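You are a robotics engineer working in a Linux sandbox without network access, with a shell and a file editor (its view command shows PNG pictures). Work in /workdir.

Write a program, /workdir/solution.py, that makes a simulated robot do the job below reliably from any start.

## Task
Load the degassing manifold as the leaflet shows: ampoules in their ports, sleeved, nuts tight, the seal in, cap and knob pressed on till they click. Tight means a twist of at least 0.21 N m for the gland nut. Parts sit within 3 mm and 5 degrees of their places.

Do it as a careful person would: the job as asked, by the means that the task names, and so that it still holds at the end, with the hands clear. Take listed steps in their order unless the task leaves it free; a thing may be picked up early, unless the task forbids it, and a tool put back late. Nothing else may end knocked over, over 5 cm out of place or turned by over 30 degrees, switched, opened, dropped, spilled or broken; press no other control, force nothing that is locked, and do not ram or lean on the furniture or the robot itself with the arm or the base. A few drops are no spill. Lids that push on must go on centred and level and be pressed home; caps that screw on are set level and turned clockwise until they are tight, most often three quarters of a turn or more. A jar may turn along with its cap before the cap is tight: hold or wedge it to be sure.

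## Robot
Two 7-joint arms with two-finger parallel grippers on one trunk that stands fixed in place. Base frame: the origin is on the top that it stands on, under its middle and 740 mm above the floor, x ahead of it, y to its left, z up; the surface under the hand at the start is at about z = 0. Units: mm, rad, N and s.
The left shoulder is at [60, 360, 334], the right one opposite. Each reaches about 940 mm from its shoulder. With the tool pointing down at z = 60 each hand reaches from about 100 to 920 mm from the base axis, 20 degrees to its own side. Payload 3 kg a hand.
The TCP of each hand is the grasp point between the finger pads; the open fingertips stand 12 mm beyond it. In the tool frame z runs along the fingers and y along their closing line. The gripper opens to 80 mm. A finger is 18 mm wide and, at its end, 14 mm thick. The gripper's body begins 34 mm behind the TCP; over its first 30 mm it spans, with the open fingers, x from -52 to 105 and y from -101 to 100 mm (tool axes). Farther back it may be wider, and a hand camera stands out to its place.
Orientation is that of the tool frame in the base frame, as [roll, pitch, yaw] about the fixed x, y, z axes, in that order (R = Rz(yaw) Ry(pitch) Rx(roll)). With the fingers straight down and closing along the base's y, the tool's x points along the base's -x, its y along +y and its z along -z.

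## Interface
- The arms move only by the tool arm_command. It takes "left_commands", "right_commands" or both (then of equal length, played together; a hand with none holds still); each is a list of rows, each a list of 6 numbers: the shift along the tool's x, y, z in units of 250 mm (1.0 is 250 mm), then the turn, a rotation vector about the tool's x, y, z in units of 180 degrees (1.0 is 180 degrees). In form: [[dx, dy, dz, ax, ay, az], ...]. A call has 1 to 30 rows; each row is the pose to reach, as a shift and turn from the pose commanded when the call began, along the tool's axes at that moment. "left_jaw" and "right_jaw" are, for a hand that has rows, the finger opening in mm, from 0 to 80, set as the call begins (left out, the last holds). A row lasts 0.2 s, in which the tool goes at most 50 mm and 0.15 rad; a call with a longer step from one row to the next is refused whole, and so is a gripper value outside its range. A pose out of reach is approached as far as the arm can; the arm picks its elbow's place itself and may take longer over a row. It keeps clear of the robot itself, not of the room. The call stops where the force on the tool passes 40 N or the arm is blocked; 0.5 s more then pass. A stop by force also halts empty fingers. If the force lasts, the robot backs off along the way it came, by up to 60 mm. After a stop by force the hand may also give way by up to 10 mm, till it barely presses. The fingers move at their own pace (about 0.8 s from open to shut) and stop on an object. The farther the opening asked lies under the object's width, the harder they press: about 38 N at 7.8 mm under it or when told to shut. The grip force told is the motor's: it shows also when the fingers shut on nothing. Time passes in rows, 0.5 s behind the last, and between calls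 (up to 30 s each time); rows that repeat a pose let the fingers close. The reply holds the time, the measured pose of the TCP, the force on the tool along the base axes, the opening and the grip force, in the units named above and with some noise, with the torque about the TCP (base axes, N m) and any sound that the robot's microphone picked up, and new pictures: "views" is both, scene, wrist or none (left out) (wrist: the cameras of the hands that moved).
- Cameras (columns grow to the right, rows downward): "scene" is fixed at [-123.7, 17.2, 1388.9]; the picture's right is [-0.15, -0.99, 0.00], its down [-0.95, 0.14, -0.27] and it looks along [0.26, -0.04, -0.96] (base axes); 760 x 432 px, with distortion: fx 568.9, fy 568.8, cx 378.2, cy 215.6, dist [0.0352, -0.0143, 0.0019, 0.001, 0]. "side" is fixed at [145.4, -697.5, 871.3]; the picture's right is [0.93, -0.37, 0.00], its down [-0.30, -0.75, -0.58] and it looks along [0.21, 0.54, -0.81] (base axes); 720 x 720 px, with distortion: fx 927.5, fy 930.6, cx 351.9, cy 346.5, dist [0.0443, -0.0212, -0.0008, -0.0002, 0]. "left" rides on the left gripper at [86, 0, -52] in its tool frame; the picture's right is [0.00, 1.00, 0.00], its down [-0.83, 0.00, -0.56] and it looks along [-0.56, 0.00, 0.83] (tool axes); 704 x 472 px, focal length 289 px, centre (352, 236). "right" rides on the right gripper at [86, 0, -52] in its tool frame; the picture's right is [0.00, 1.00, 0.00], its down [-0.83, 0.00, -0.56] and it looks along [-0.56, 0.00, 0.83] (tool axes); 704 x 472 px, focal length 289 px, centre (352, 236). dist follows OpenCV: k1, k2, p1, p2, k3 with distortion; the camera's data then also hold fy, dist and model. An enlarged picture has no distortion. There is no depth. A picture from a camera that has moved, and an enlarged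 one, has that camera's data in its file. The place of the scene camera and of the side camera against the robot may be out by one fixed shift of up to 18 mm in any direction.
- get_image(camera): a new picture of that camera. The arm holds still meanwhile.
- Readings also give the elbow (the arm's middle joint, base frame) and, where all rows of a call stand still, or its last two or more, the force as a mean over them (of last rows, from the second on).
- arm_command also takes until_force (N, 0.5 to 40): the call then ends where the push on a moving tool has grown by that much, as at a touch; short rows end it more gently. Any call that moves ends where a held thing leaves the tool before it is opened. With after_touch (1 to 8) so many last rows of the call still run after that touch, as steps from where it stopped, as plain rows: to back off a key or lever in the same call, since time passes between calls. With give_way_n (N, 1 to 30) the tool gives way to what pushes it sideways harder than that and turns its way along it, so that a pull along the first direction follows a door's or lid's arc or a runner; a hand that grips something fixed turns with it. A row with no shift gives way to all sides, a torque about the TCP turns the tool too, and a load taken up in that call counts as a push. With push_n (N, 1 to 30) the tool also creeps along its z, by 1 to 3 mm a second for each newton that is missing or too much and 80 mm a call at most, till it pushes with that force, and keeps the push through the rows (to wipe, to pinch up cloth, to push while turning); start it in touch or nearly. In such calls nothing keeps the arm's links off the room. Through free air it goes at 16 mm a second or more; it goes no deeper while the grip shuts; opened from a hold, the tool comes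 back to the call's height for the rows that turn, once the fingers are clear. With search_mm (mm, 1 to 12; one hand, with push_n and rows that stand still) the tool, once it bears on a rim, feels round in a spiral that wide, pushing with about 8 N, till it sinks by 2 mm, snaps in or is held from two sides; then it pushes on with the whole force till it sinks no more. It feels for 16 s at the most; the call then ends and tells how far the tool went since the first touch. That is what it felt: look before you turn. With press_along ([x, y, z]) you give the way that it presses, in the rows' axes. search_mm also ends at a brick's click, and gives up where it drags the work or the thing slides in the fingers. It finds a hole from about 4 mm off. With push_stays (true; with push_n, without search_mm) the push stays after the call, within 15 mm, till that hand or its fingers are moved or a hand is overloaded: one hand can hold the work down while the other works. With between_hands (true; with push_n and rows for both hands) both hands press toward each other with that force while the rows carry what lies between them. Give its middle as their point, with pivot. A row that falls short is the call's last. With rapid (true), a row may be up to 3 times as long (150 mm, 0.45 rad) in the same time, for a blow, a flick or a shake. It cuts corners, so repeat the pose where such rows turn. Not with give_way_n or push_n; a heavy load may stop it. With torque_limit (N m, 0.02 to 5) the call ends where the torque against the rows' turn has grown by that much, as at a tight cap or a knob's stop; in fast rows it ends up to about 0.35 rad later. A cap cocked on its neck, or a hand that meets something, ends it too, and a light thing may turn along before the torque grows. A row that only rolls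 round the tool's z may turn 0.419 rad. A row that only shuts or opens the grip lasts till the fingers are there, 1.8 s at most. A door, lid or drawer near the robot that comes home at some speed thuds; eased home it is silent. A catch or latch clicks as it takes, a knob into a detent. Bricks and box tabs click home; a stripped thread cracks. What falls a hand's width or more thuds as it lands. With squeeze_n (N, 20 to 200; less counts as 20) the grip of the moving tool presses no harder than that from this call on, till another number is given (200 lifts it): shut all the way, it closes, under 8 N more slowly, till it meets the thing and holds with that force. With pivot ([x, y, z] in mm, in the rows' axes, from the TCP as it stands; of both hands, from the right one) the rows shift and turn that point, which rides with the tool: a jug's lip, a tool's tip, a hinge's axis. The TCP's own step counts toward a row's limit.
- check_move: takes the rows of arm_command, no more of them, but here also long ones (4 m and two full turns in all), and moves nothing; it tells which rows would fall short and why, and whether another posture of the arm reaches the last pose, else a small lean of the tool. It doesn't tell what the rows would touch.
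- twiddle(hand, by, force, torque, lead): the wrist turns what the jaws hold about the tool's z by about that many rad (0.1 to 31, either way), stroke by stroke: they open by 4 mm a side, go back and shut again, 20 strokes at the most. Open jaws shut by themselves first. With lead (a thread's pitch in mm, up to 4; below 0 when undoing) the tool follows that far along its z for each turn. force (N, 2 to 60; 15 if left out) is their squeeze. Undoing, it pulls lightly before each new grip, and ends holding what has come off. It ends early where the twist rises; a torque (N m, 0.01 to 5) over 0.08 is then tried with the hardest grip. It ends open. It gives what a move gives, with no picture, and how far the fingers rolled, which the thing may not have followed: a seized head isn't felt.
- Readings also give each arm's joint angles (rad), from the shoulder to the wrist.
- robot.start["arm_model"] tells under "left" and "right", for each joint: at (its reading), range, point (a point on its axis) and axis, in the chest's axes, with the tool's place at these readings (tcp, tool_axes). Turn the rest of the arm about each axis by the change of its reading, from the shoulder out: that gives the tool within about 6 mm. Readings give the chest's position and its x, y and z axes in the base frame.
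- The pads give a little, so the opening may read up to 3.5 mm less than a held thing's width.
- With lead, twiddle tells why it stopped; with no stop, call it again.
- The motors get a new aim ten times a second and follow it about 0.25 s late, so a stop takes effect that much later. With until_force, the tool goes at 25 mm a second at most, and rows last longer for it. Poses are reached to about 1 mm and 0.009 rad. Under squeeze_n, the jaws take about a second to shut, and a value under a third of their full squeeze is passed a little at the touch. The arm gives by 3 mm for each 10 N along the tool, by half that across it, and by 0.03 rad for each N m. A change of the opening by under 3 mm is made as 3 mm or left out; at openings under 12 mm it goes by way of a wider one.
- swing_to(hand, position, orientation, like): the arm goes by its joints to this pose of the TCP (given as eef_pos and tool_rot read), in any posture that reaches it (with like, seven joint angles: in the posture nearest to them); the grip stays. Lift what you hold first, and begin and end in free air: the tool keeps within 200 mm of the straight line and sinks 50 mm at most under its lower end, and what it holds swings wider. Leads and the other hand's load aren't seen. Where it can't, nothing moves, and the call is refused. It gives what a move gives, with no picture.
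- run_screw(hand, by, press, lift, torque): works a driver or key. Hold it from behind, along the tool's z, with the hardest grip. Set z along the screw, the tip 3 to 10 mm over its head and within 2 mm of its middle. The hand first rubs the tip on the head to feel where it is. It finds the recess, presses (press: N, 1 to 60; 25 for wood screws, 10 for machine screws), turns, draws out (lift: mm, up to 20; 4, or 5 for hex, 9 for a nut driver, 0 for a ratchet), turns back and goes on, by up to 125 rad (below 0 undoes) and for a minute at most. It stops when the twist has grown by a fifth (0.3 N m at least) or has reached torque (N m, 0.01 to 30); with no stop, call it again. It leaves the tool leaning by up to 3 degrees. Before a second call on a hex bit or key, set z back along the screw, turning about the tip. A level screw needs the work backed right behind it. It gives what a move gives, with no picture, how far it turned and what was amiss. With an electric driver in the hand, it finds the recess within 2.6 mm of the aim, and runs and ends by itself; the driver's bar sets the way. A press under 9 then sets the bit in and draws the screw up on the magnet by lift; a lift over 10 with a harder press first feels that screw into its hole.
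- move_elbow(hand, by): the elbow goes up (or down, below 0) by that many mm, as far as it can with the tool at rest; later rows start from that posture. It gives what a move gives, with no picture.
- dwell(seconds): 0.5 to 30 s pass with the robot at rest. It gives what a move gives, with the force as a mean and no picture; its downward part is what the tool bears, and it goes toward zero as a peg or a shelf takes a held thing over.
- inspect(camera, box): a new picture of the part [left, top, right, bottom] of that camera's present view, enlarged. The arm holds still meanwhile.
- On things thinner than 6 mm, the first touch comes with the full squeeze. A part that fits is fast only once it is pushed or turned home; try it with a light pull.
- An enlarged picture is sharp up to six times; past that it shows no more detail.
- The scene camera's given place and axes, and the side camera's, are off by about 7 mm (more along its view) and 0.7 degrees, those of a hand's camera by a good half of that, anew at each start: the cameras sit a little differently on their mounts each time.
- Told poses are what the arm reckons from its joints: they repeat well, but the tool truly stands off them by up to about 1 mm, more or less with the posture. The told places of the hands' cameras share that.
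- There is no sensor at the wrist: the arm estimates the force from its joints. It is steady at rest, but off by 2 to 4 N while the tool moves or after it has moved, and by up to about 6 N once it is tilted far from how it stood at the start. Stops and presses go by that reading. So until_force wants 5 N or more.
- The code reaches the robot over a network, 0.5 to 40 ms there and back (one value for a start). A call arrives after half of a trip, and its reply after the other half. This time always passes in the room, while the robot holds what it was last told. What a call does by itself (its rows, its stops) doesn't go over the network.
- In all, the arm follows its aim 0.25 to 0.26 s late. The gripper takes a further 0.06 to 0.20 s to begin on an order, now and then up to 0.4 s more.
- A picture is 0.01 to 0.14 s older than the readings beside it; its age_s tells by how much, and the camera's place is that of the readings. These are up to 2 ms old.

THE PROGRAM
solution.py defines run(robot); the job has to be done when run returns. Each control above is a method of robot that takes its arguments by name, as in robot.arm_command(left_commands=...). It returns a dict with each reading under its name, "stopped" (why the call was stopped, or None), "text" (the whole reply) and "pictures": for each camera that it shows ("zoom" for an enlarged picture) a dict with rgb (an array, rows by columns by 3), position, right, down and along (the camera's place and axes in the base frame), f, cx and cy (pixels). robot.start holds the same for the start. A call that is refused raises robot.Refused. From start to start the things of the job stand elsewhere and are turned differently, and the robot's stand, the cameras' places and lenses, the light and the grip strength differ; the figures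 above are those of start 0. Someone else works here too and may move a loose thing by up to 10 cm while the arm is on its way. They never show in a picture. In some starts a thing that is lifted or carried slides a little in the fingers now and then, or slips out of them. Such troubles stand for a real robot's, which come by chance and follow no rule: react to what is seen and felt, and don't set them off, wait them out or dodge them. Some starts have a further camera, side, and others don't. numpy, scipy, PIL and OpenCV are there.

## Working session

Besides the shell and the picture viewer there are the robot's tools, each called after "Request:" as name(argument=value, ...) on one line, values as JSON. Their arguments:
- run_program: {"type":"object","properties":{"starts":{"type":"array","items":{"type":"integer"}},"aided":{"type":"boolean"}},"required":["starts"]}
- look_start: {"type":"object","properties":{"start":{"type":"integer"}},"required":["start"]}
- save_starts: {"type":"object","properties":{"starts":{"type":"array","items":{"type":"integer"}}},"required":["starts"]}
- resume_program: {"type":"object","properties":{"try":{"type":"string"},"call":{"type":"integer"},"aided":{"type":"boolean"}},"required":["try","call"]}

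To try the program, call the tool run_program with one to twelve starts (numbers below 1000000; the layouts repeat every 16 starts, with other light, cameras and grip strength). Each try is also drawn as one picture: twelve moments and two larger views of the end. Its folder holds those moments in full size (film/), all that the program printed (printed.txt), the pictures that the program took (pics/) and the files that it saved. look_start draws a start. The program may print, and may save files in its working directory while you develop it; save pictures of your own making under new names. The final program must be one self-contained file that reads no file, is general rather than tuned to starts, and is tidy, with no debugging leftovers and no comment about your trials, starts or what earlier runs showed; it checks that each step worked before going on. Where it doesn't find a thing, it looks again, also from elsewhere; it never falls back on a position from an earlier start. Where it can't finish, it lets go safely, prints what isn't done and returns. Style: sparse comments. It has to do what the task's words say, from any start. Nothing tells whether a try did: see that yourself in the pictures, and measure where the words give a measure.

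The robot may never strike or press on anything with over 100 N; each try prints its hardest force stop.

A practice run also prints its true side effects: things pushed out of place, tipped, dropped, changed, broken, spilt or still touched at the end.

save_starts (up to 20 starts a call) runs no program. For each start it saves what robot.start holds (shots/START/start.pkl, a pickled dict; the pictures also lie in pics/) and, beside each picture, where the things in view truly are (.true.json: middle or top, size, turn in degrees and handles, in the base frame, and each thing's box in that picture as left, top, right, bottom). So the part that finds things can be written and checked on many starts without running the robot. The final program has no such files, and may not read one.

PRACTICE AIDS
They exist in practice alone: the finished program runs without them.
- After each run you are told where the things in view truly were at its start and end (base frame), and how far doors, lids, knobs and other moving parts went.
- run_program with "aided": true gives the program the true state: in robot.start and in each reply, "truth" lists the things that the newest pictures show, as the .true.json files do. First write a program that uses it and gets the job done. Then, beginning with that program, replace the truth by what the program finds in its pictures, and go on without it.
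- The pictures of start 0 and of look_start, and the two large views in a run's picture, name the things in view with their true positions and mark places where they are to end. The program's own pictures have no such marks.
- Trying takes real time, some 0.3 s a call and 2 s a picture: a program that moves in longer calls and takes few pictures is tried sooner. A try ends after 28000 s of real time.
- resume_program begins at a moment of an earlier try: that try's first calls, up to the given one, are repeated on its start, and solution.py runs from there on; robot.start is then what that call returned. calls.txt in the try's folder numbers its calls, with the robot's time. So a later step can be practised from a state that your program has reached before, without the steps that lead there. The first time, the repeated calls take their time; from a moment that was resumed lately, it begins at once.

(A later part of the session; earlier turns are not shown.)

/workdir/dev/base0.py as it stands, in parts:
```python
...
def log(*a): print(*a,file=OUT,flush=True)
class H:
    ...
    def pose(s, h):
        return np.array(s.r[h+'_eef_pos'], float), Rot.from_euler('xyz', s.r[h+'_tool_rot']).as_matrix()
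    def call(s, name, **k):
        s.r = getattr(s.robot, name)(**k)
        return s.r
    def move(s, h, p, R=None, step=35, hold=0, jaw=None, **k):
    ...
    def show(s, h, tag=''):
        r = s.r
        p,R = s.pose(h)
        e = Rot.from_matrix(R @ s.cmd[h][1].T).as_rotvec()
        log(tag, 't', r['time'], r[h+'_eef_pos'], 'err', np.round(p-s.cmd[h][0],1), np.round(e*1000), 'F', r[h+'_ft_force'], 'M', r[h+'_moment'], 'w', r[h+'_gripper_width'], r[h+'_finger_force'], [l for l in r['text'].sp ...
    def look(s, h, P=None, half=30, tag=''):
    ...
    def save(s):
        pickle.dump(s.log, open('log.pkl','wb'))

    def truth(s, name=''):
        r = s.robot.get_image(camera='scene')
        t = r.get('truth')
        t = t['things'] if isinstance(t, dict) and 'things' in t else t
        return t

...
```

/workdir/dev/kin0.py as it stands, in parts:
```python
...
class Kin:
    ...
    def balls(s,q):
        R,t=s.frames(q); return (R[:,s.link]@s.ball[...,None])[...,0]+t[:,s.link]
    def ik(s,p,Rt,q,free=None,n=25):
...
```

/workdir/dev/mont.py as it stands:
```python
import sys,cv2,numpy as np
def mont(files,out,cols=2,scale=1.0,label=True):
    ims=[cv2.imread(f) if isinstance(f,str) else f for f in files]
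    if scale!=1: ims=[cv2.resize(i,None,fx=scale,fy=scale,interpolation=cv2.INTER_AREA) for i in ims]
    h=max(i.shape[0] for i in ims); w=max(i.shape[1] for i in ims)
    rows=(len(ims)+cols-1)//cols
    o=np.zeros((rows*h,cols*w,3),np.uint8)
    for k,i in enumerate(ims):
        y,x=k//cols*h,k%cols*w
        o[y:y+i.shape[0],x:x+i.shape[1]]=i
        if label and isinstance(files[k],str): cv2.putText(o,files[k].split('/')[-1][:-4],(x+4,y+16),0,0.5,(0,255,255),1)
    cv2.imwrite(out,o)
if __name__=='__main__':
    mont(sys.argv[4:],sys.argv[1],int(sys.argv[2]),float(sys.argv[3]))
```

Request:
run_program(starts=[8], aided=true)

```text
start 8: the program ran to its end; ended at 34 s after 48 calls; force stops 0; side effects: none; picture: runs/012_start8/film.png
truly, at the start (base frame, mm): green banded ampoule middle [456.0, -21.0, 32.0], turned -90.0 degrees; seal sleeve middle [421.0, 93.0, 6.0], turned -155.0 degrees; red banded ampoule middle [456.0, 63.0, 32.0], turned -90.0 degrees; seal sleeve middle [154.0, 239.0, 6.0], turned 47.0 degrees; yellow banded ampoule middle [456.0, -63.0, 32.0], turned -90.0 degrees; seal sleeve middle [330.0, 325.0, 6.0], turned 149.0 degrees; blue banded ampoule middle [456.0, 21.0, 32.0], turned -90.0 degrees; seal sleeve middle [286.0, 387.0, 6.0], turned -23.0 degrees; port seal middle [170.0, 377.0, 6.0], turned -176.0 degrees; gland nut middle [492.0, -219.0, 12.0], turned -156.0 degrees; gland nut middle [181.0, -134.0, 12.0], turned -88.0 degrees; gland nut middle [168.0, -38.0, 12.0], turned -65.0 degrees; gland nut middle [307.0, -343.0, 12.0], turned 178.0 degrees; port cap middle [210.0, 93.0, 10.0], turned -147.0 degrees; vent knob middle [459.0, -300.0, 9.0], turned 172.0 degrees; manifold leaflet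 middle [613.0, 84.0, 133.0], turned -94.0 degrees
truly, at the end (base frame, mm): green banded ampoule middle [456.0, -21.0, 32.0], turned -90.0 degrees; seal sleeve middle [421.0, 93.0, 6.0], turned -155.0 degrees; red banded ampoule middle [456.0, 63.0, 32.0], turned -90.0 degrees; seal sleeve middle [154.0, 239.0, 6.0], turned 47.0 degrees; yellow banded ampoule middle [456.0, -63.0, 32.0], turned -90.0 degrees; seal sleeve middle [330.0, 325.0, 6.0], turned 149.0 degrees; blue banded ampoule middle [456.0, 21.0, 32.0], turned -90.0 degrees; seal sleeve middle [286.0, 387.0, 6.0], turned -23.0 degrees; port seal middle [170.0, 377.0, 6.0], turned -176.0 degrees; gland nut middle [492.0, -219.0, 12.0], turned -156.0 degrees; gland nut middle [181.0, -134.0, 12.0], turned -88.0 degrees; gland nut middle [168.0, -38.0, 12.0], turned -65.0 degrees; gland nut middle [307.0, -343.0, 12.0], turned 178.0 degrees; port cap middle [210.0, 93.0, 10.0], turned -147.0 degrees; vent knob middle [459.0, -300.0, 9.0], turned 172.0 degrees; degassing manifold block middle [336.0, 0.0, 33.0], turned -90.0 degrees
```

```bash
cd /workdir; cut -c1-200 runs/012_start8/out.txt
```

```text
swing [380, 400, 550] [-0.12 -0.69  0.    2.14 -0.    1.69 -0.12] [-0.119, -0.693, -0.002, 2.147, -0.003, 1.682, -0.124]
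swing [300, 100, 330] [ 1.09 -0.08  0.    2.17 -0.    1.05  1.09] [1.025, -0.079, 0.065, 2.168, 0.003, 1.054, 1.089]
swing [317.08048026 398.85391444 170.        ] [1.24 1.38 0.   0.24 0.   1.52 1.09] [1.239, 1.393, 0.026, 0.216, -0.023, 1.529, 1.091]
flip 0 az 0.15 z 14 lean 0 ('2', 'joint 4 at its end (1 is at the shoulder)', 224.0, '0.0')
flip 0 az 0.15 z 45 lean 0 ('2', 'joint 4 at its end (1 is at the shoulder)', 234.0, '0.0')
flip 0 az 0.15 z 90 lean 0 ('2', 'joint 4 at its end (1 is at the shoulder)', 239.0, '0.0')
flip 0 az 0.15 z 150 lean 0 ('2', 'joint 4 at its end (1 is at the shoulder)', 245.0, '0.0')
flip 0 az 0.15 z 16 lean 0.4 ('1', 'the arm is stretched', 176.0, '0.297')
flip 0 az 0.15 z 16 lean 0.8 ('1', 'the arm is stretched', 200.0, '0.733')
swing [274.58725988 213.19295692 170.        ] [ 1.21  0.39  0.    1.98 -0.    0.77  1.81] [1.206, 0.393, 0.007, 1.976, -0.009, 0.773, 1.822]
flip 0 az -0.6 z 14 lean 0 ('2', "the arm would meet the robot's body", 214.0, '0.0')
flip 0 az -0.6 z 45 lean 0 ('2', "the arm would meet the robot's body", 214.0, '0.0')
flip 0 az -0.6 z 90 lean 0 ('2', "the arm would meet the robot's body", 208.0, '0.0')
flip 0 az -0.6 z 150 lean 0 ('2', 'the arm would meet the other arm', 191.0, '0.0')
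flip 0 az -0.6 z 16 lean 0.4 ('2', "the arm would meet the robot's body", 179.0, '0.0')
flip 0 az -0.6 z 16 lean 0.8 ('2', "the arm would meet the robot's body", 137.0, '0.0')
swing [129.54969544 109.47487179 170.        ] [ 1.42  0.05  0.    2.48 -0.    0.61 -3.56] [1.323, 0.054, 0.101, 2.478, -0.01, 0.607, -3.55]
flip 0 az -1.3 z 14 lean 0 ('2', "the arm would meet the robot's body", 214.0, '0.0')
flip 0 az -1.3 z 45 lean 0 ('2', "the arm would meet the robot's body", 214.0, '0.0')
flip 0 az -1.3 z 90 lean 0 ('2', "the arm would meet the robot's body", 207.0, '0.0')
flip 0 az -1.3 z 150 lean 0 ('2', 'the arm would meet the other arm', 192.0, '0.0')
flip 0 az -1.3 z 16 lean 0.4 ('2', "the arm would meet the robot's body", 179.0, '0.0')
flip 0 az -1.3 z 16 lean 0.8 ('2', "the arm would meet the robot's body", 136.0, '0.0')
REFUSED right [  0.92745538 106.79961597 170.        ] [ 1.7   0.04  0.    2.49 -0.    0.6  -2.79] it found no way there; nothing moved
swing [317.08048026 398.85391444 170.        ] [ 1.24  1.38  0.    0.24  0.    1.52 -2.05] [1.241, 1.382, 0.037, 0.234, -0.042, 1.525, -2.046]
flip 1 az 0.15 z 14 lean 0 ('2', "the arm would meet the robot's body", 154.0, '0.0')
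flip 1 az 0.15 z 45 lean 0 ('2', 'joint 4 at its end (1 is at the shoulder)', 234.0, '0.0')
flip 1 az 0.15 z 90 lean 0 ('2', 'joint 4 at its end (1 is at the shoulder)', 239.0, '0.0')
flip 1 az 0.15 z 150 lean 0 ('2', 'joint 4 at its end (1 is at the shoulder)', 245.0, '0.0')
flip 1 az 0.15 z 16 lean -0.2 ('1', 'the arm is stretched', 137.0, '0.105')
flip 1 az 0.15 z 16 lean -0.4 ('1', 'the arm is stretched', 176.0, '0.297')
swing [274.58725988 213.19295692 170.        ] [ 1.21  0.39  0.    1.98 -0.    0.77 -1.33] [1.18, 0.393, 0.033, 1.976, -0.014, 0.775, -1.321]
flip 1 az -0.6 z 14 lean 0 ('2', "the arm would meet the robot's body", 158.0, '0.0')
flip 1 az -0.6 z 45 lean 0 ('2', 'the arm would meet the other arm', 158.0, '0.0')
flip 1 az -0.6 z 90 lean 0 ('2', "the arm would meet the robot's body", 165.0, '0.0')
flip 1 az -0.6 z 150 lean 0 ('2', 'the arm would meet the other arm', 142.0, '0.0')
flip 1 az -0.6 z 16 lean -0.2 ('2', "the arm would meet the robot's body", 148.0, '0.0')
flip 1 az -0.6 z 16 lean -0.4 ('2', "the arm would meet the robot's body", 136.0, '0.0')
swing [129.54969544 109.47487179 170.        ] [ 1.42  0.05  0.    2.48 -0.    0.61 -0.42] [1.367, 0.052, 0.059, 2.48, -0.014, 0.609, -0.403]
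flip 1 az -1.3 z 14 lean 0 ('2', 'the arm would meet the other arm', 157.0, '0.0')
flip 1 az -1.3 z 45 lean 0 ('2', 'the arm would meet the other arm', 176.0, '0.0')
flip 1 az -1.3 z 90 lean 0 ('2', 'the arm would meet the other arm', 189.0, '0.0')
flip 1 az -1.3 z 150 lean 0 ('2', 'the arm would meet the other arm', 192.0, '0.0')
flip 1 az -1.3 z 16 lean -0.2 ('2', "the arm would meet the robot's body", 148.0, '0.0')
flip 1 az -1.3 z 16 lean -0.4 ('2', "the arm would meet the robot's body", 136.0, '0.0')
REFUSED right [  0.92745538 106.79961597 170.        ] [ 1.7   0.04  0.    2.49 -0.    0.6   0.35] it found no way there; nothing moved
right hand would fall short: row 2 (row 2: the arm would meet the robot's body; short by 76.0 mm and 0.0 rad; no clear posture reaches the last pose from here)
```

```bash
cd /workdir; cat > tmp/own.py <<'E'
import sys; sys.path.insert(0,'/workdir/dev')
from kin0 import *; import pickle
np.set_printoptions(precision=2,suppress=True,linewidth=160)
def down(yaw=0.0, lean=0.0):
    return Rot.from_euler('z', yaw).as_matrix() @ np.diag([-1.0, 1, -1]) @ Rot.from_euler('y', lean).as_matrix()
s=pickle.load(open('shots/8/start.pkl','rb')); k=Kin(s,'left'); rng=np.random.default_rng(0)
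S=np.array([60,360,0.])
for r,z,yaw,lean in ((160,14,3.14,0),(160,130,3.14,0),(200,14,3.14,0),(250,14,3.14,0),(250,130,3.14,0),(300,14,3.14,0),(126,16,3.14,-.58),(128,16,0,.88)):
    seeds=rng.uniform(k.lo,k.hi,(1500,7))
    q,ok=k.ik(S+[r,0,z],down(yaw,lean),seeds,[1,1,0,1,1,1,1],60); q=q[ok]
    B=k.balls(q); m=k.link>=3
    d=(np.linalg.norm(B[:,m,:2]-S[:2],axis=2)-k.rad[m]+np.maximum(0,B[:,m,2]-400)).min(1)
    lim=np.minimum(q-k.lo,k.hi-q).min(1)
    sc=np.minimum((d-80)/100,lim)
    print(r,z,lean,len(q))
    sel=[]
    for i in np.argsort(-sc):
        if all(np.abs(q[i]-q[j]).max()>1.0 for j in sel): sel.append(i)
        if len(sel)==4: break
    for i in sel: print('    ',q[i],round(d[i]),lim[i].round(2),'elbow',B[i,k.link==3][1].round())
E
python3 tmp/own.py
```

```text
160 14 0 42
     [ 0.43  0.31 -0.13  2.9   2.63  0.08  0.81] 110 0.13 elbow [223. 297. 610.]
     [-0.44  0.31  0.14  2.91 -2.62  0.09 -0.84] 110 0.13 elbow [223. 424. 610.]
     [ 2.33 -0.32 -2.78  2.96 -2.4   0.16 -1.21] 110 0.08 elbow [200. 464. 610.]
     [-2.31 -0.32  2.77  2.96  2.38  0.17  1.22] 110 0.07 elbow [198. 253. 610.]
160 130 0 22
     [-0.79 -0.25  0.62  2.95 -2.78 -0.42 -0.52] 110 0.08 elbow [ 85. 317. 657.]
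     [-2.22  0.28  2.42  2.96  2.69 -0.43  0.64] 110 0.07 elbow [ 86. 415. 655.]
     [ 2.21  0.28 -2.42  2.96 -2.69 -0.43 -0.65] 110 0.07 elbow [ 86. 305. 655.]
     [ 0.95 -0.29 -0.73  2.97  2.67 -0.43  0.67] 110 0.07 elbow [ 86. 418. 654.]
200 14 0 61
     [-0.24  0.34 -0.01  2.8  -2.55 -0.   -0.84] 150 0.24 elbow [237. 404. 605.]
     [ 0.38  0.33 -0.07  2.84  2.38  0.03  1.08] 150 0.2 elbow [229. 298. 607.]
     [-2.18 -0.35  2.64  2.93  2.09  0.19  1.53] 150 0.11 elbow [193. 237. 606.]
     [ 2.15 -0.35 -2.63  2.93 -2.09  0.2  -1.55] 101 0.11 elbow [191. 485. 606.]
250 14 0 223
     [-0.    0.4   0.19  2.65  2.53 -0.12  0.78] 200 0.34 elbow [257. 345. 594.]
     [-0.03  0.38 -0.22  2.7  -2.26 -0.11 -1.11] 195 0.33 elbow [251. 383. 598.]
     [ 2.17 -0.38 -2.59  2.86 -1.8   0.2  -1.79] 117 0.18 elbow [199. 486. 601.]
     [ 0.98  0.39 -0.57  2.86  1.79  0.21  1.79] 194 0.18 elbow [198. 232. 600.]
250 130 0 10
     [ 1.32  0.19 -1.45  2.67 -2.73 -0.48 -0.51] 200 0.09 elbow [157. 313. 642.]
     [ 1.8  -0.22 -1.64  2.68  2.66 -0.49  0.59] 200 0.08 elbow [157. 415. 641.]
     [-1.35  0.23  1.51  2.68  2.64 -0.49  0.6 ] 200 0.08 elbow [157. 417. 641.]
     [-1.75 -0.33  1.55  2.71 -2.45 -0.54 -0.82] 200 0.03 elbow [159. 275. 633.]
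300 14 0 352
     [ 0.17  0.48 -0.33  2.49 -2.47 -0.24 -0.79] 250 0.33 elbow [276. 349. 578.]
     [-0.28  0.48  0.49  2.56  2.16 -0.26  1.13] 250 0.31 elbow [274. 381. 580.]
     [-1.1   0.48  0.73  2.77 -1.57  0.31 -2.  ] 146 0.26 elbow [199. 513. 586.]
     [ 2.   -0.49 -2.38  2.77 -1.58  0.33 -2.  ] 146 0.26 elbow [196. 519. 584.]
126 16 -0.58 43
     [-1.83  0.99  1.1   2.98 -1.39  1.25 -2.28] 91 0.06 elbow [ 58. 654. 475.]
     [ 1.37 -0.89 -2.05  2.98 -1.34  1.15 -2.3 ] 90 0.06 elbow [ 78. 639. 502.]
     [-0.28  0.7   0.34  2.57  2.76 -0.53  0.45] 101 0.05 elbow [320. 406. 527.]
     [ 2.81 -0.71 -2.74  2.58  2.69 -0.54  0.52] 101 0.04 elbow [319. 415. 525.]
128 16 0.88 496
     [ 1.41 -1.3  -2.08  2.77 -1.22  1.65  0.91] 111 0.27 elbow [ 81. 682. 381.]
     [-1.44 -1.26  2.09  2.77  1.2   1.61 -0.9 ] 111 0.27 elbow [ 89.  40. 393.]
     [-1.68  1.22  1.05  2.77 -1.18  1.57  0.88] 111 0.26 elbow [ 96. 677. 405.]
     [ 1.68  1.22 -1.05  2.77  1.18  1.57 -0.89] 111 0.26 elbow [ 96.  43. 404.]
```

```bash
cd /workdir; cat dev/base0.py dev/kin0.py > solution.py; cat >> solution.py <<'E'
import re,time
def run(robot):
    b = H(robot); K={h:Kin(robot.start,h) for h in('left','right')}
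    def sw(h,p,R,seed):
        k=K[h]
        q,ok=k.ik(np.array(p,float),R,seed,None,60); q=q[0]
        if not ok[0]: log('NOIK',p); return False
        t0=b.r['time']
        try: b.call('swing_to',hand=h,position=[float(x) for x in p],orientation=Rot.from_matrix(R).as_euler('xyz').tolist(),like=q.tolist())
        except robot.Refused as e:
            log('REFUSED',h,p,q.round(2),e); return False
        b.cmd[h]=(np.array(p,float),R); log('swing',p,q.round(2),b.r[h+'_joint angles'],round(b.r['time']-t0,1),b.r['stopped']); return True
    def chk(h,poses):
        p0,R0=b.cmd[h]
        rows=[list(np.r_[R0.T@(np.array(p)-p0)/250,Rot.from_matrix(R0.T@R).as_rotvec()/np.pi]) for p,R in poses]
        return robot.check_move(**{h+'_commands':rows})['text']
    def mv(h,p,R=None,**k):
        try: b.move(h,p,R,**k)
        except RuntimeError: pass
        b.show(h,'  mv'); log('     q',b.r[h+'_joint angles'])
    for h in ('left','right'):
        p,R = b.pose(h); b.move(h, [p[0],p[1],380], down())
    sw('right',[380,-400,550],down(),[-.12,-.69,0,2.14,0,1.69,-.12])
    S=np.array([60,360,0.]); h='left'
    sw(h,S+[380,0,170],down(0),[0,0,0,2.4,0,.8,0])
    if sw(h,S+[300,0,100],down(3.14),[-0.28,0.38,0.49,2.56,2.16,-0.26,1.13]):
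      b.look(h); mv(h,S+[300,0,30]); mv(h,S+[300,0,100])
    if sw(h,S+[230,0,110],down(3.14),[-0.24,0.1,0,2.8,-2.55,-0.3,-.84]):
      b.look(h); mv(h,S+[230,0,30]); mv(h,S+[230,0,75])
      for y in (2.2,1.2,2.2,3.14,4.1,5.0,4.1,3.14): mv(h,S+[230,0,75],down(y))
      mv(h,S+[230,0,110])
    if sw(h,S+[170,0,110],down(3.14),[-0.44,0.1,0.14,2.9,-2.62,-0.3,-.84]):
      b.look(h); log(chk(h,[(S+[170,0,30],down(3.14)),(S+[100,0,30],down(3.14))]))
      mv(h,S+[170,0,30]); mv(h,S+[170,0,110])
    sw(h,S+[250,0,120],down(3.14),[-0.24,0.1,0,2.8,-2.55,-0.3,-.84])
    sw(h,S+[380,0,170],down(0),[0,0,0,2.4,0,.8,0])
    if sw(h,S+[220,0,110],down(0,.88),[1.68,1.0,-1.05,2.7,1.18,1.57,-0.89]):
      b.look(h)
      for z,l in ((16,.8),(16,.88),(16,.95),(20,1.05),(40,1.2),(60,1.35)):
        R=down(0,l); log(z,l,chk(h,[(S+[200,0,z],R),(S+[60,0,z],R)]))
      mv(h,S+[200,0,40]); mv(h,S+[150,0,40]); b.look(h); b.look(h,[170,377,6],30);  mv(h,S+[220,0,110])
    b.save()
E
```

```text
(no output)
```

Request:
run_program(starts=[8], aided=true)

```text
start 8: the program ran to its end; ended at 24 s after 22 calls; force stops 0; side effects: none; picture: runs/013_start8/film.png
truly, at the start (base frame, mm): green banded ampoule middle [456.0, -21.0, 32.0], turned -90.0 degrees; seal sleeve middle [421.0, 93.0, 6.0], turned -155.0 degrees; red banded ampoule middle [456.0, 63.0, 32.0], turned -90.0 degrees; seal sleeve middle [154.0, 239.0, 6.0], turned 47.0 degrees; yellow banded ampoule middle [456.0, -63.0, 32.0], turned -90.0 degrees; seal sleeve middle [330.0, 325.0, 6.0], turned 149.0 degrees; blue banded ampoule middle [456.0, 21.0, 32.0], turned -90.0 degrees; seal sleeve middle [286.0, 387.0, 6.0], turned -23.0 degrees; port seal middle [170.0, 377.0, 6.0], turned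 -176.0 degrees; gland nut middle [492.0, -219.0, 12.0], turned -156.0 degrees; gland nut middle [181.0, -134.0, 12.0], turned -88.0 degrees; gland nut middle [168.0, -38.0, 12.0], turned -65.0 degrees; gland nut middle [307.0, -343.0, 12.0], turned 178.0 degrees; port cap middle [210.0, 93.0, 10.0], turned -147.0 degrees; vent knob middle [459.0, -300.0, 9.0], turned 172.0 degrees; manifold leaflet middle [613.0, 84.0, 133.0], turned -94.0 degrees
truly, at the end (base frame, mm): green banded ampoule middle [456.0, -21.0, 32.0], turned -90.0 degrees; seal sleeve middle [421.0, 93.0, 6.0], turned -155.0 degrees; red banded ampoule middle [456.0, 63.0, 32.0], turned -90.0 degrees; seal sleeve middle [154.0, 239.0, 6.0], turned 47.0 degrees; yellow banded ampoule middle [456.0, -63.0, 32.0], turned -90.0 degrees; seal sleeve middle [330.0, 325.0, 6.0], turned 149.0 degrees; blue banded ampoule middle [456.0, 21.0, 32.0], turned -90.0 degrees; seal sleeve middle [286.0, 387.0, 6.0], turned -23.0 degrees; port seal middle [170.0, 377.0, 6.0], turned -176.0 degrees; gland nut middle [492.0, -219.0, 12.0], turned -156.0 degrees; gland nut middle [181.0, -134.0, 12.0], turned -88.0 degrees; gland nut middle [168.0, -38.0, 12.0], turned -65.0 degrees; gland nut middle [307.0, -343.0, 12.0], turned 178.0 degrees; port cap middle [210.0, 93.0, 10.0], turned -147.0 degrees; vent knob middle [459.0, -300.0, 9.0], turned 172.0 degrees; degassing manifold block middle [336.0, 0.0, 33.0], turned -90.0 degrees
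```

```bash
cd /workdir; cut -c1-330 runs/013_start8/out.txt
```

```text
swing [380, -400, 550] [-0.12 -0.69 -0.    2.14 -0.    1.69 -0.12] [-0.113, -0.691, -0.007, 2.145, -0.003, 1.684, -0.117] 1.5 None
swing [440. 360. 170.] [-0.   -0.19 -0.    2.78 -0.    0.55 -0.  ] [0.007, -0.195, -0.007, 2.782, -0.009, 0.553, 0.007] 2.3 None
swing [360. 360. 100.] [-0.83  0.36  1.    2.54  2.47 -0.49  0.75] [-0.815, 0.353, 0.984, 2.539, 2.484, -0.492, 0.738] 4.1 None
  mv t 11.6 [359.9, 360.4, 30.1] err [-0.1  0.4  0.1] [-2.  1.  2.] F [-0.8, 0.1, 0.3] M [-0.05, -0.28, 0.17] w 80.0 0.1 
     q [-0.424, 0.466, 0.623, 2.562, 2.187, -0.325, 1.075]
  mv t 12.5 [359.4, 359.5, 100.0] err [-0.6 -0.5  0. ] [ 6. -2. -1.] F [0.7, -0.7, 0.0] M [0.15, -0.06, 0.09] w 80.0 0.0 
     q [-0.815, 0.353, 0.99, 2.545, 2.473, -0.492, 0.75]
NOIK [290. 360. 110.]
NOIK [230. 360. 110.]
NOIK [310. 360. 120.]
swing [440. 360. 170.] [-0.   -0.19 -0.    2.78 -0.    0.55 -0.  ] [-0.014, -0.197, 0.012, 2.786, 0.012, 0.55, -0.01] 4.2 None
swing [280. 360. 110.] [ 1.59  1.05 -1.38  2.62  0.77  1.64 -0.77] [1.576, 0.983, -1.377, 2.62, 0.73, 1.595, -0.728] 4.0 None
16 0.8 left hand would fall short: row 2 (row 2: the arm would meet the robot's body; short by 74.0 mm and 0.0 rad; no clear posture reaches the last pose from here)
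16 0.88 left hand would fall short: row 2 (row 2: the arm would meet the robot's body; short by 66.0 mm and 0.0 rad; no clear posture reaches the last pose from here)
16 0.95 left hand would fall short: row 2 (row 2: the arm would meet the robot's body; short by 58.0 mm and 0.0 rad; no clear posture reaches the last pose from here)
20 1.05 left hand would fall short: row 2 (row 2: the arm would meet the robot's body; short by 48.0 mm and 0.0 rad; no clear posture reaches the last pose from here)
40 1.2 left hand would fall short: row 2 (row 2: the arm would meet the robot's body; short by 51.0 mm and 0.0 rad; no clear posture reaches the last pose from here)
60 1.35 left hand would fall short: row 2 (row 2: the arm would meet the robot's body; short by 51.0 mm and 0.0 rad; no clear posture reaches the last pose from here)
  mv t 22.0 [259.6, 359.9, 39.4] err [-0.4 -0.1 -0.6] [ 2.  2. -1.] F [2.2, -2.1, -2.9] M [-0.09, 0.12, -0.04] w 80.0 0.1 
     q [1.466, 1.031, -1.131, 2.628, 0.904, 1.461, -0.756]
  mv t 23.0 [210.0, 360.3, 39.5] err [ 0.   0.3 -0.5] [ 2. -4. -1.] F [2.9, -2.8, -3.9] M [0.15, -0.1, 0.06] w 80.0 0.1 
     q [1.576, 0.986, -1.126, 2.773, 0.969, 1.41, -0.775]
  mv t 24.2 [279.4, 360.0, 110.6] err [-0.6  0.   0.6] [ 2. -4. -1.] F [0.7, -2.4, -4.8] M [-0.02, 0.12, -0.01] w 80.0 0.0 
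     q [1.585, 0.972, -1.382, 2.628, 0.731, 1.583, -0.723]
```

```bash
cd /workdir; cat dev/base0.py dev/kin0.py > solution.py; cat >> solution.py <<'E'
import re,time
def run(robot):
    b = H(robot); K={h:Kin(robot.start,h) for h in('left','right')}
    rng=np.random.default_rng(0)
    def sw(h,p,R,flip=False):
        k=K[h]; seeds=rng.uniform(k.lo,k.hi,(400,7)); seeds[:,1]=rng.uniform(-.5,1.2,400)
        if flip: seeds[:,2]=rng.uniform(-1.5,1.5,400); seeds[:,0]=-seeds[:,2]; seeds[:,3]=2.8; seeds[:,4]=rng.choice([-2.5,2.5],400); seeds[:,5]=-.3;seeds[:,1]=.2
        else: seeds[:,2]=0
        q,ok=k.ik(np.array(p,float),R,seeds,[1,1,0,1,1,1,1],60); q=q[ok]
        if not len(q): log('NOIK',p); return False
        cost=np.abs(q[:,6]+0.785)*0.2+np.abs(q[:,4])+np.abs(q[:,0]) if not flip else -np.minimum(q-k.lo,k.hi-q).min(1)
        q=q[np.argmin(cost)]
        try: b.call('swing_to',hand=h,position=[float(x) for x in p],orientation=Rot.from_matrix(R).as_euler('xyz').tolist(),like=q.tolist())
        except robot.Refused as e:
            log('REFUSED',h,p,q.round(2),e); return False
        b.cmd[h]=(np.array(p,float),R); log('swing',np.round(p),q.round(2),b.r[h+'_joint angles']); return True
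    def chk(h,poses):
        p0,R0=b.cmd[h]
        rows=[list(np.r_[R0.T@(np.array(p)-p0)/250,Rot.from_matrix(R0.T@R).as_rotvec()/np.pi]) for p,R in poses]
        return robot.check_move(**{h+'_commands':rows})['text']
    def mv(h,p,R=None,**k):
        try: b.move(h,p,R,**k)
        except RuntimeError: pass
        b.show(h,'  mv'); log('     q',b.r[h+'_joint angles'])
    for h in ('left','right'):
        p,R = b.pose(h); b.move(h, [p[0],p[1],380], down())
    sw('left',[380,400,550],down())
    sw('right',[300,0,330],down())
    for flip,azs in ((1,(0,0.7,1.3)),(0,(0.0,))):
      for az in azs:
        u=np.array([np.cos(az),np.sin(az),0]); yaw=az+np.pi*flip
        if not sw('right',u*(240 if az<1 else 170)+[0,0,170],down(yaw)): continue
        for z,lean in ([(18,0),(90,0),(170,0),(18,-.3),(18,-.55)] if flip else [(18,0),(18,.4),(18,.8)]):
            R=down(yaw,lean)
            t=chk('right',[(u*(220 if az<1 else 170)+[0,0,z],R),(u*20+[0,0,z],R)])
            m=re.search(r'row (\d+): ([^;]*); short by ([\d.]+) mm and ([\d.]+)',t)
            log('flip',flip,'az',az,'z',z,'lean',lean,(m.group(1),m.group(2),20+float(m.group(3)),m.group(4)) if m else t)
    sw('right',[250,0,200],down(3.14,0.0)); b.look('right'); b.look('right',[0,0,60],100)
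    sw('right',[380,-400,550],down())
    S=np.array([60,360,0.]); h='left'
    sw(h,S+[380,0,170],down(0))
    if sw(h,S+[230,0,110],down(3.14),True):
      b.look(h); mv(h,S+[230,0,40]); mv(h,S+[230,0,75])
      for y in (2.2,1.2,2.2,3.14,4.1,5.0,4.1,3.14): mv(h,S+[230,0,75],down(y))
      mv(h,S+[230,0,110])
    if sw(h,S+[170,0,90],down(3.14),True):
      b.look(h); log(chk(h,[(S+[170,0,30],down(3.14)),(S+[100,0,30],down(3.14))]))
      mv(h,S+[170,0,30]); mv(h,S+[170,0,90])
    b.save()
E
```

```text
(no output)
```

Request:
run_program(starts=[8], aided=true)

```text
start 8: the program ran to its end; ended at 54 s after 40 calls; force stops 0; side effects: none; picture: runs/014_start8/film.png
truly, at the start (base frame, mm): green banded ampoule middle [456.0, -21.0, 32.0], turned -90.0 degrees; seal sleeve middle [421.0, 93.0, 6.0], turned -155.0 degrees; red banded ampoule middle [456.0, 63.0, 32.0], turned -90.0 degrees; seal sleeve middle [154.0, 239.0, 6.0], turned 47.0 degrees; yellow banded ampoule middle [456.0, -63.0, 32.0], turned -90.0 degrees; seal sleeve middle [330.0, 325.0, 6.0], turned 149.0 degrees; blue banded ampoule middle [456.0, 21.0, 32.0], turned -90.0 degrees; seal sleeve middle [286.0, 387.0, 6.0], turned -23.0 degrees; port seal middle [170.0, 377.0, 6.0], turned -176.0 degrees; gland nut middle [492.0, -219.0, 12.0], turned -156.0 degrees; gland nut middle [181.0, -134.0, 12.0], turned -88.0 degrees; gland nut middle [168.0, -38.0, 12.0], turned -65.0 degrees; gland nut middle [307.0, -343.0, 12.0], turned 178.0 degrees; port cap middle [210.0, 93.0, 10.0], turned -147.0 degrees; vent knob middle [459.0, -300.0, 9.0], turned 172.0 degrees; manifold leaflet middle [613.0, 84.0, 133.0], turned -94.0 degrees
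truly, at the end (base frame, mm): green banded ampoule middle [456.0, -21.0, 32.0], turned -90.0 degrees; seal sleeve middle [421.0, 93.0, 6.0], turned -155.0 degrees; red banded ampoule middle [456.0, 63.0, 32.0], turned -90.0 degrees; seal sleeve middle [154.0, 239.0, 6.0], turned 47.0 degrees; yellow banded ampoule middle [456.0, -63.0, 32.0], turned -90.0 degrees; seal sleeve middle [330.0, 325.0, 6.0], turned 149.0 degrees; blue banded ampoule middle [456.0, 21.0, 32.0], turned -90.0 degrees; seal sleeve middle [286.0, 387.0, 6.0], turned -23.0 degrees; port seal middle [170.0, 377.0, 6.0], turned -176.0 degrees; gland nut middle [492.0, -219.0, 12.0], turned -156.0 degrees; gland nut middle [181.0, -134.0, 12.0], turned -88.0 degrees; gland nut middle [168.0, -38.0, 12.0], turned -65.0 degrees; gland nut middle [307.0, -343.0, 12.0], turned 178.0 degrees; port cap middle [210.0, 93.0, 10.0], turned -147.0 degrees; vent knob middle [459.0, -300.0, 9.0], turned 172.0 degrees; degassing manifold block middle [336.0, 0.0, 33.0], turned -90.0 degrees
```

```bash
cd /workdir; cut -c1-330 runs/014_start8/out.txt; ls runs/014_start8/pics/*.png
```

```text
swing [380 400 550] [-0.12 -0.69  0.    2.14 -0.    1.69 -0.12] [-0.119, -0.693, -0.002, 2.147, -0.005, 1.682, -0.124]
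swing [300   0 330] [ 0.98 -0.34  0.    2.44 -0.    1.04  0.98] [0.96, -0.344, 0.023, 2.442, 0.007, 1.044, 0.979]
swing [240.   0. 170.] [ 1.11 -0.13  0.    2.71 -0.    0.56 -2.03] [1.15, -0.129, -0.044, 2.709, -0.01, 0.565, -2.026]
flip 1 az 0 z 18 lean 0 ('2', "the arm would meet the robot's body", 86.0, '0.0')
flip 1 az 0 z 90 lean 0 ('2', "the arm would meet the robot's body", 65.0, '0.0')
flip 1 az 0 z 170 lean 0 ('2', "the arm would meet the robot's body", 46.0, '0.0')
flip 1 az 0 z 18 lean -0.3 ('2', "the arm would meet the robot's body", 70.0, '0.0')
flip 1 az 0 z 18 lean -0.55 ('2', "the arm would meet the robot's body", 55.0, '0.0')
swing [184. 155. 170.] [ 1.33  0.19  0.    2.29 -0.    0.66 -2.51] [1.243, 0.192, 0.093, 2.286, -0.028, 0.67, -2.489]
flip 1 az 0.7 z 18 lean 0 ('2', "the arm would meet the robot's body", 86.0, '0.0')
flip 1 az 0.7 z 90 lean 0 ('2', "the arm would meet the robot's body", 66.0, '0.0')
flip 1 az 0.7 z 170 lean 0 ('2', "the arm would meet the robot's body", 53.0, '0.0')
flip 1 az 0.7 z 18 lean -0.3 ('2', "the arm would meet the robot's body", 70.0, '0.0')
flip 1 az 0.7 z 18 lean -0.55 ('2', "the arm would meet the robot's body", 55.0, '0.0')
REFUSED right [ 45.47480087 163.80489152 170.        ] [ 1.6   0.18  0.    2.31 -0.    0.66 -2.84] it found no way there; nothing moved
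swing [240.   0. 170.] [ 1.11 -0.13  0.    2.71 -0.    0.56  1.11] [1.07, -0.134, 0.038, 2.714, 0.009, 0.557, 1.105]
flip 0 az 0.0 z 18 lean 0 ('2', "the arm would meet the robot's body", 144.0, '0.0')
flip 0 az 0.0 z 18 lean 0.4 ('2', "the arm would meet the robot's body", 93.0, '0.0')
flip 0 az 0.0 z 18 lean 0.8 ('2', "the arm would meet the robot's body", 46.0, '0.0')
swing [250   0 200] [ 1.08 -0.2   0.    2.68 -0.    0.66 -2.05] [1.086, -0.197, 0.0, 2.679, -0.005, 0.663, -2.051]
swing [ 380 -400  550] [-0.12 -0.69  0.    2.14 -0.    1.69 -0.12] [-0.106, -0.688, -0.012, 2.143, -0.007, 1.688, -0.113]
swing [440. 360. 170.] [-0.   -0.19  0.    2.78 -0.    0.55 -0.  ] [-0.026, -0.195, 0.028, 2.782, 0.016, 0.553, -0.014]
swing [290. 360. 110.] [ 1.21  0.18 -1.36  2.74 -2.68 -0.4  -0.57] [1.182, 0.166, -1.318, 2.737, -2.719, -0.396, -0.531]
  mv t 36.2 [289.8, 360.4, 39.5] err [-0.2  0.4 -0.5] [ 4.  3. -2.] F [0.9, -0.1, 0.8] M [-0.14, -0.15, 0.17] w 80.0 0.0 
     q [0.253, 0.278, -0.538, 2.817, -2.142, -0.161, -1.265]
  mv t 37.2 [290.4, 359.8, 75.1] err [ 0.4 -0.2  0.1] [-2.  0.  2.] F [0.0, 1.0, -1.4] M [-0.07, -0.28, 0.1] w 80.0 0.1 
     q [0.784, 0.244, -1.004, 2.779, -2.395, -0.307, -0.93]
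  mv t 39.1 [290.4, 359.8, 75.3] err [ 0.4 -0.2  0.3] [-2. -4. -8.] F [1.0, -0.4, -0.5] M [-0.08, 0.07, -0.17] w 80.0 0.0 
     q [0.55, 0.201, -0.71, 2.738, -2.641, -0.281, -1.583]
  mv t 41.3 [290.0, 359.8, 75.2] err [ 0.  -0.2  0.2] [-3.  2.  1.] F [-0.5, 1.6, 0.0] M [-0.17, -0.19, 0.13] w 80.0 0.1 
     q [0.534, 0.202, -0.691, 2.733, -2.655, -0.283, -2.559]
  mv t 43.5 [290.4, 359.8, 74.6] err [ 0.4 -0.2 -0.4] [-1.  1.  3.] F [0.4, -0.2, 0.2] M [0.08, -0.07, 0.06] w 80.0 0.0 
     q [0.752, 0.243, -0.965, 2.772, -2.423, -0.304, -1.834]
  mv t 45.5 [290.1, 360.0, 75.1] err [0.1 0.  0.1] [-2. -0.  7.] F [-0.4, -0.4, -1.2] M [0.13, -0.25, -0.07] w 80.0 0.0 
     q [0.949, 0.304, -1.211, 2.827, -2.175, -0.351, -1.18]
  mv t 47.4 [289.8, 360.2, 74.6] err [-0.2  0.2 -0.4] [-1. -1.  6.] F [-0.2, -0.7, 0.8] M [0.08, -0.14, 0.05] w 80.0 0.1 
     q [1.009, 0.34, -1.283, 2.852, -2.075, -0.377, -0.328]
  mv t 49.4 [289.9, 360.4, 75.4] err [-0.1  0.4  0.4] [-1. -2.  2.] F [0.4, -0.4, 0.3] M [0.05, -0.04, 0.27] w 80.0 0.0 
     q [1.028, 0.346, -1.302, 2.855, -2.065, -0.382, 0.559]
  mv t 51.4 [289.9, 360.0, 75.0] err [-0.1  0.   0. ] [-2.  1. -5.] F [-0.3, 0.4, -0.4] M [0.07, -0.27, 0.02] w 80.0 0.1 
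     q [0.834, 0.262, -1.07, 2.793, -2.33, -0.319, -0.054]
  mv t 53.3 [290.2, 360.0, 75.0] err [0.2 0.  0. ] [ 0. -2. -0.] F [0.0, 0.9, -0.7] M [0.03, -0.03, 0.06] w 80.0 0.1 
     q [0.613, 0.211, -0.789, 2.747, -2.578, -0.284, -0.71]
  mv t 54.2 [289.8, 359.6, 109.9] err [-0.2 -0.4 -0.1] [-4. -3.  2.] F [-0.6, 1.8, -2.4] M [-0.09, -0.27, -0.08] w 80.0 0.1 
     q [0.988, 0.106, -1.079, 2.723, -2.876, -0.377, -0.335]
REFUSED left [230. 360.  90.] [ 1.63 -0.1  -1.44  2.92  2.72 -0.26  0.59] it found no way there; nothing moved
runs/014_start8/pics/000_left.png
runs/014_start8/pics/000_right.png
runs/014_start8/pics/000_scene.png
runs/014_start8/pics/000_side.png
runs/014_start8/pics/027_right.png
runs/014_start8/pics/028_zoom.png
runs/014_start8/pics/033_left.png
```

```bash
cd /workdir; python3 dev/mont.py tmp/a.png 2 0.9 runs/014_start8/pics/027_right.png runs/014_start8/pics/028_zoom.png runs/014_start8/pics/033_left.png runs/013_start8/pics/$(ls runs/013_start8/pics | grep zoom.png | tail -1)
```

```text
(no output)
```

View /workdir/tmp/a.png

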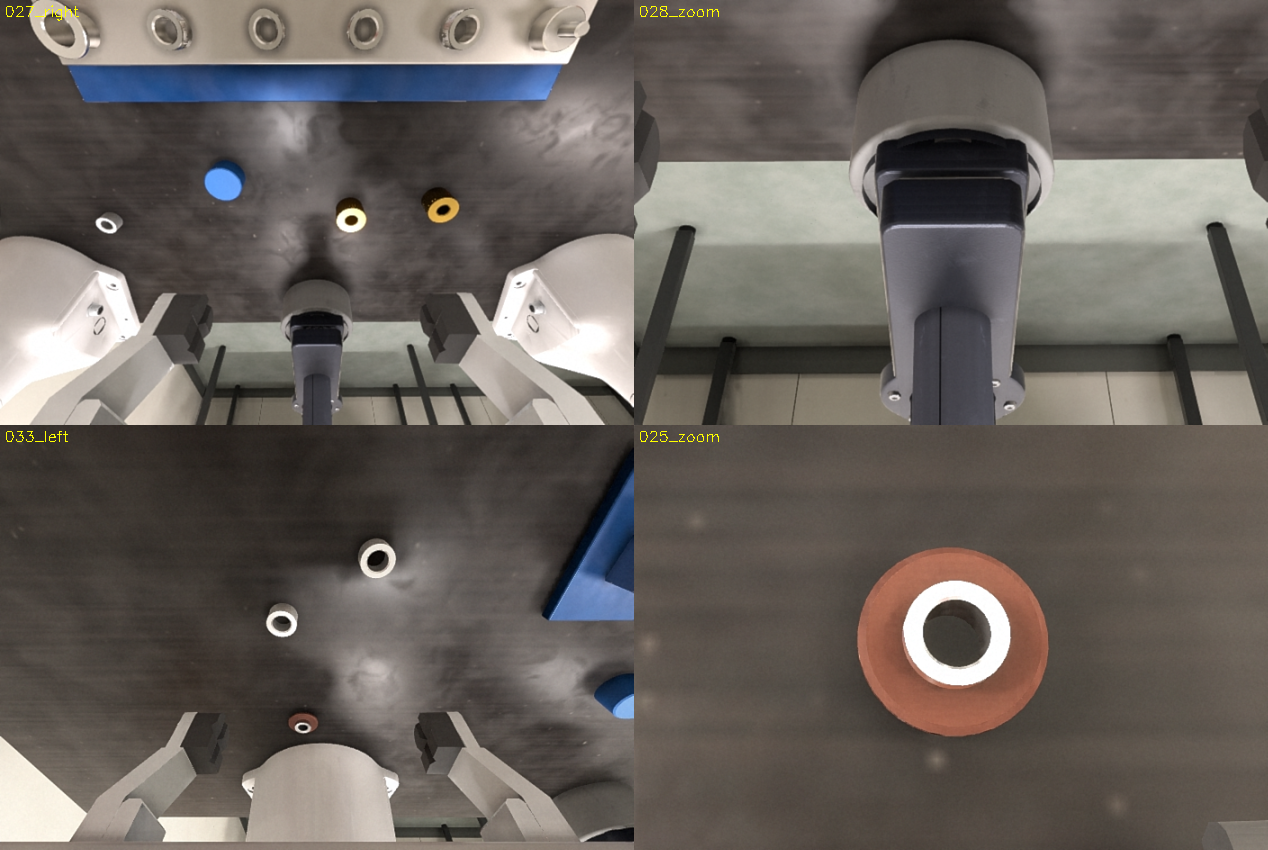

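```bash
cd /workdir
python3 - <<'E'
import json,sys,numpy as np,cv2,pickle
sys.path.insert(0,'dev'); from vis0 import *; from mont import mont
np.set_printoptions(precision=0,suppress=True)
def cam(f):
    j=json.load(open(f+'.json')); j=j.get('camera',j) if isinstance(j.get('camera'),dict) else j
    j=dict(j); j['rgb']=cv2.imread(f+'.png')[:,:,::-1]; return Cam(j)
print(open('runs/011_start8/pics/012_right.json').read()[:500])
try:
    c=cam('runs/011_start8/pics/012_right')
    for n,uv in dict(edge1=(400/.9,128/.9),edge2=(320/.9,128/.9),b1=(237/.9,113/.9),b2=(301/.9,113/.9)).items(): print(n,c.hit(np.array(uv),0))
except Exception as e: print(e)
import glob
sys.path.insert(0,'tmp'); from truth import truth
rel=[]
for s in range(16):
    T=truth(s); A=[t['centre'] for t in T if 'ampoule' in t['name']]; M=np.array([A[0][0]-120,np.mean([a[1] for a in A])])
    rel+=[np.array(t['centre'][:2])-M for t in T if 'ampoule' not in t['name'] and 'manifold' not in t['name']]
rel=np.array(rel); print(len(rel),rel.min(0),rel.max(0)); print(sorted(rel.tolist())[-8:])
print(T[0])
mont(['shots/9/pics/000_scene.png','shots/14/pics/000_scene.png',cv2.resize(cv2.imread('shots/9/pics/000_side.png'),None,fx=.6,fy=.6),cv2.imread('shots/14/pics/000_left.png')[:432]],'tmp/a.png',2,1)
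E
ls runs/005_start4/pics | head -40 | tr '\n' ' '
```

```text
{"position": [399.3, -224.9, 364.5], "right": [-1.0, 0.0035, 0.004], "down": [0.0043, 0.0746, 0.9972], "along": [0.0032, 0.9972, -0.0746], "f": 289.3, "cx": 352.0, "cy": 236.0, "age_s": 0.128}
edge1 [104. 675.   0.]
edge2 [388. 671.   0.]
b1 [645. 551.   0.]
b2 [448. 553.   0.]
176 [-203. -431.] [255. 600.]
[[183.0, 361.0], [185.0, 308.0], [187.0, 264.0], [192.0, -326.0], [213.0, 248.0], [214.0, -179.0], [250.0, 288.0], [255.0, 600.0]]
{'name': 'green banded ampoule', 'centre': [456.0, 79.0, 32.0], 'size': [12.0, 12.0, 64.0], 'yaw': -90.0, 'tilt': 0, 'foot_top_z': [0.0, 64.0], 'box': [266, 282, 276, 313]}
000_left.json 000_left.png 000_right.json 000_right.png 000_scene.json 000_scene.png 000_side.json 000_side.png 007_left.json 007_left.png 009_left.json 009_left.png 010_zoom.json 010_zoom.png 013_left.json 013_left.png 014_zoom.json 014_zoom.png 016_left.json 016_left.png 017_zoom.json 017_zoom.png 020_left.json 020_left.png 022_left.json 022_left.png 023_zoom.json 023_zoom.png 025_left.json 025_left.png 026_zoom.json 026_zoom.png 029_left.json 029_left.png 030_zoom.json 030_zoom.png 033_left.json 033_left.png 035_left.json 035_left.png 
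```

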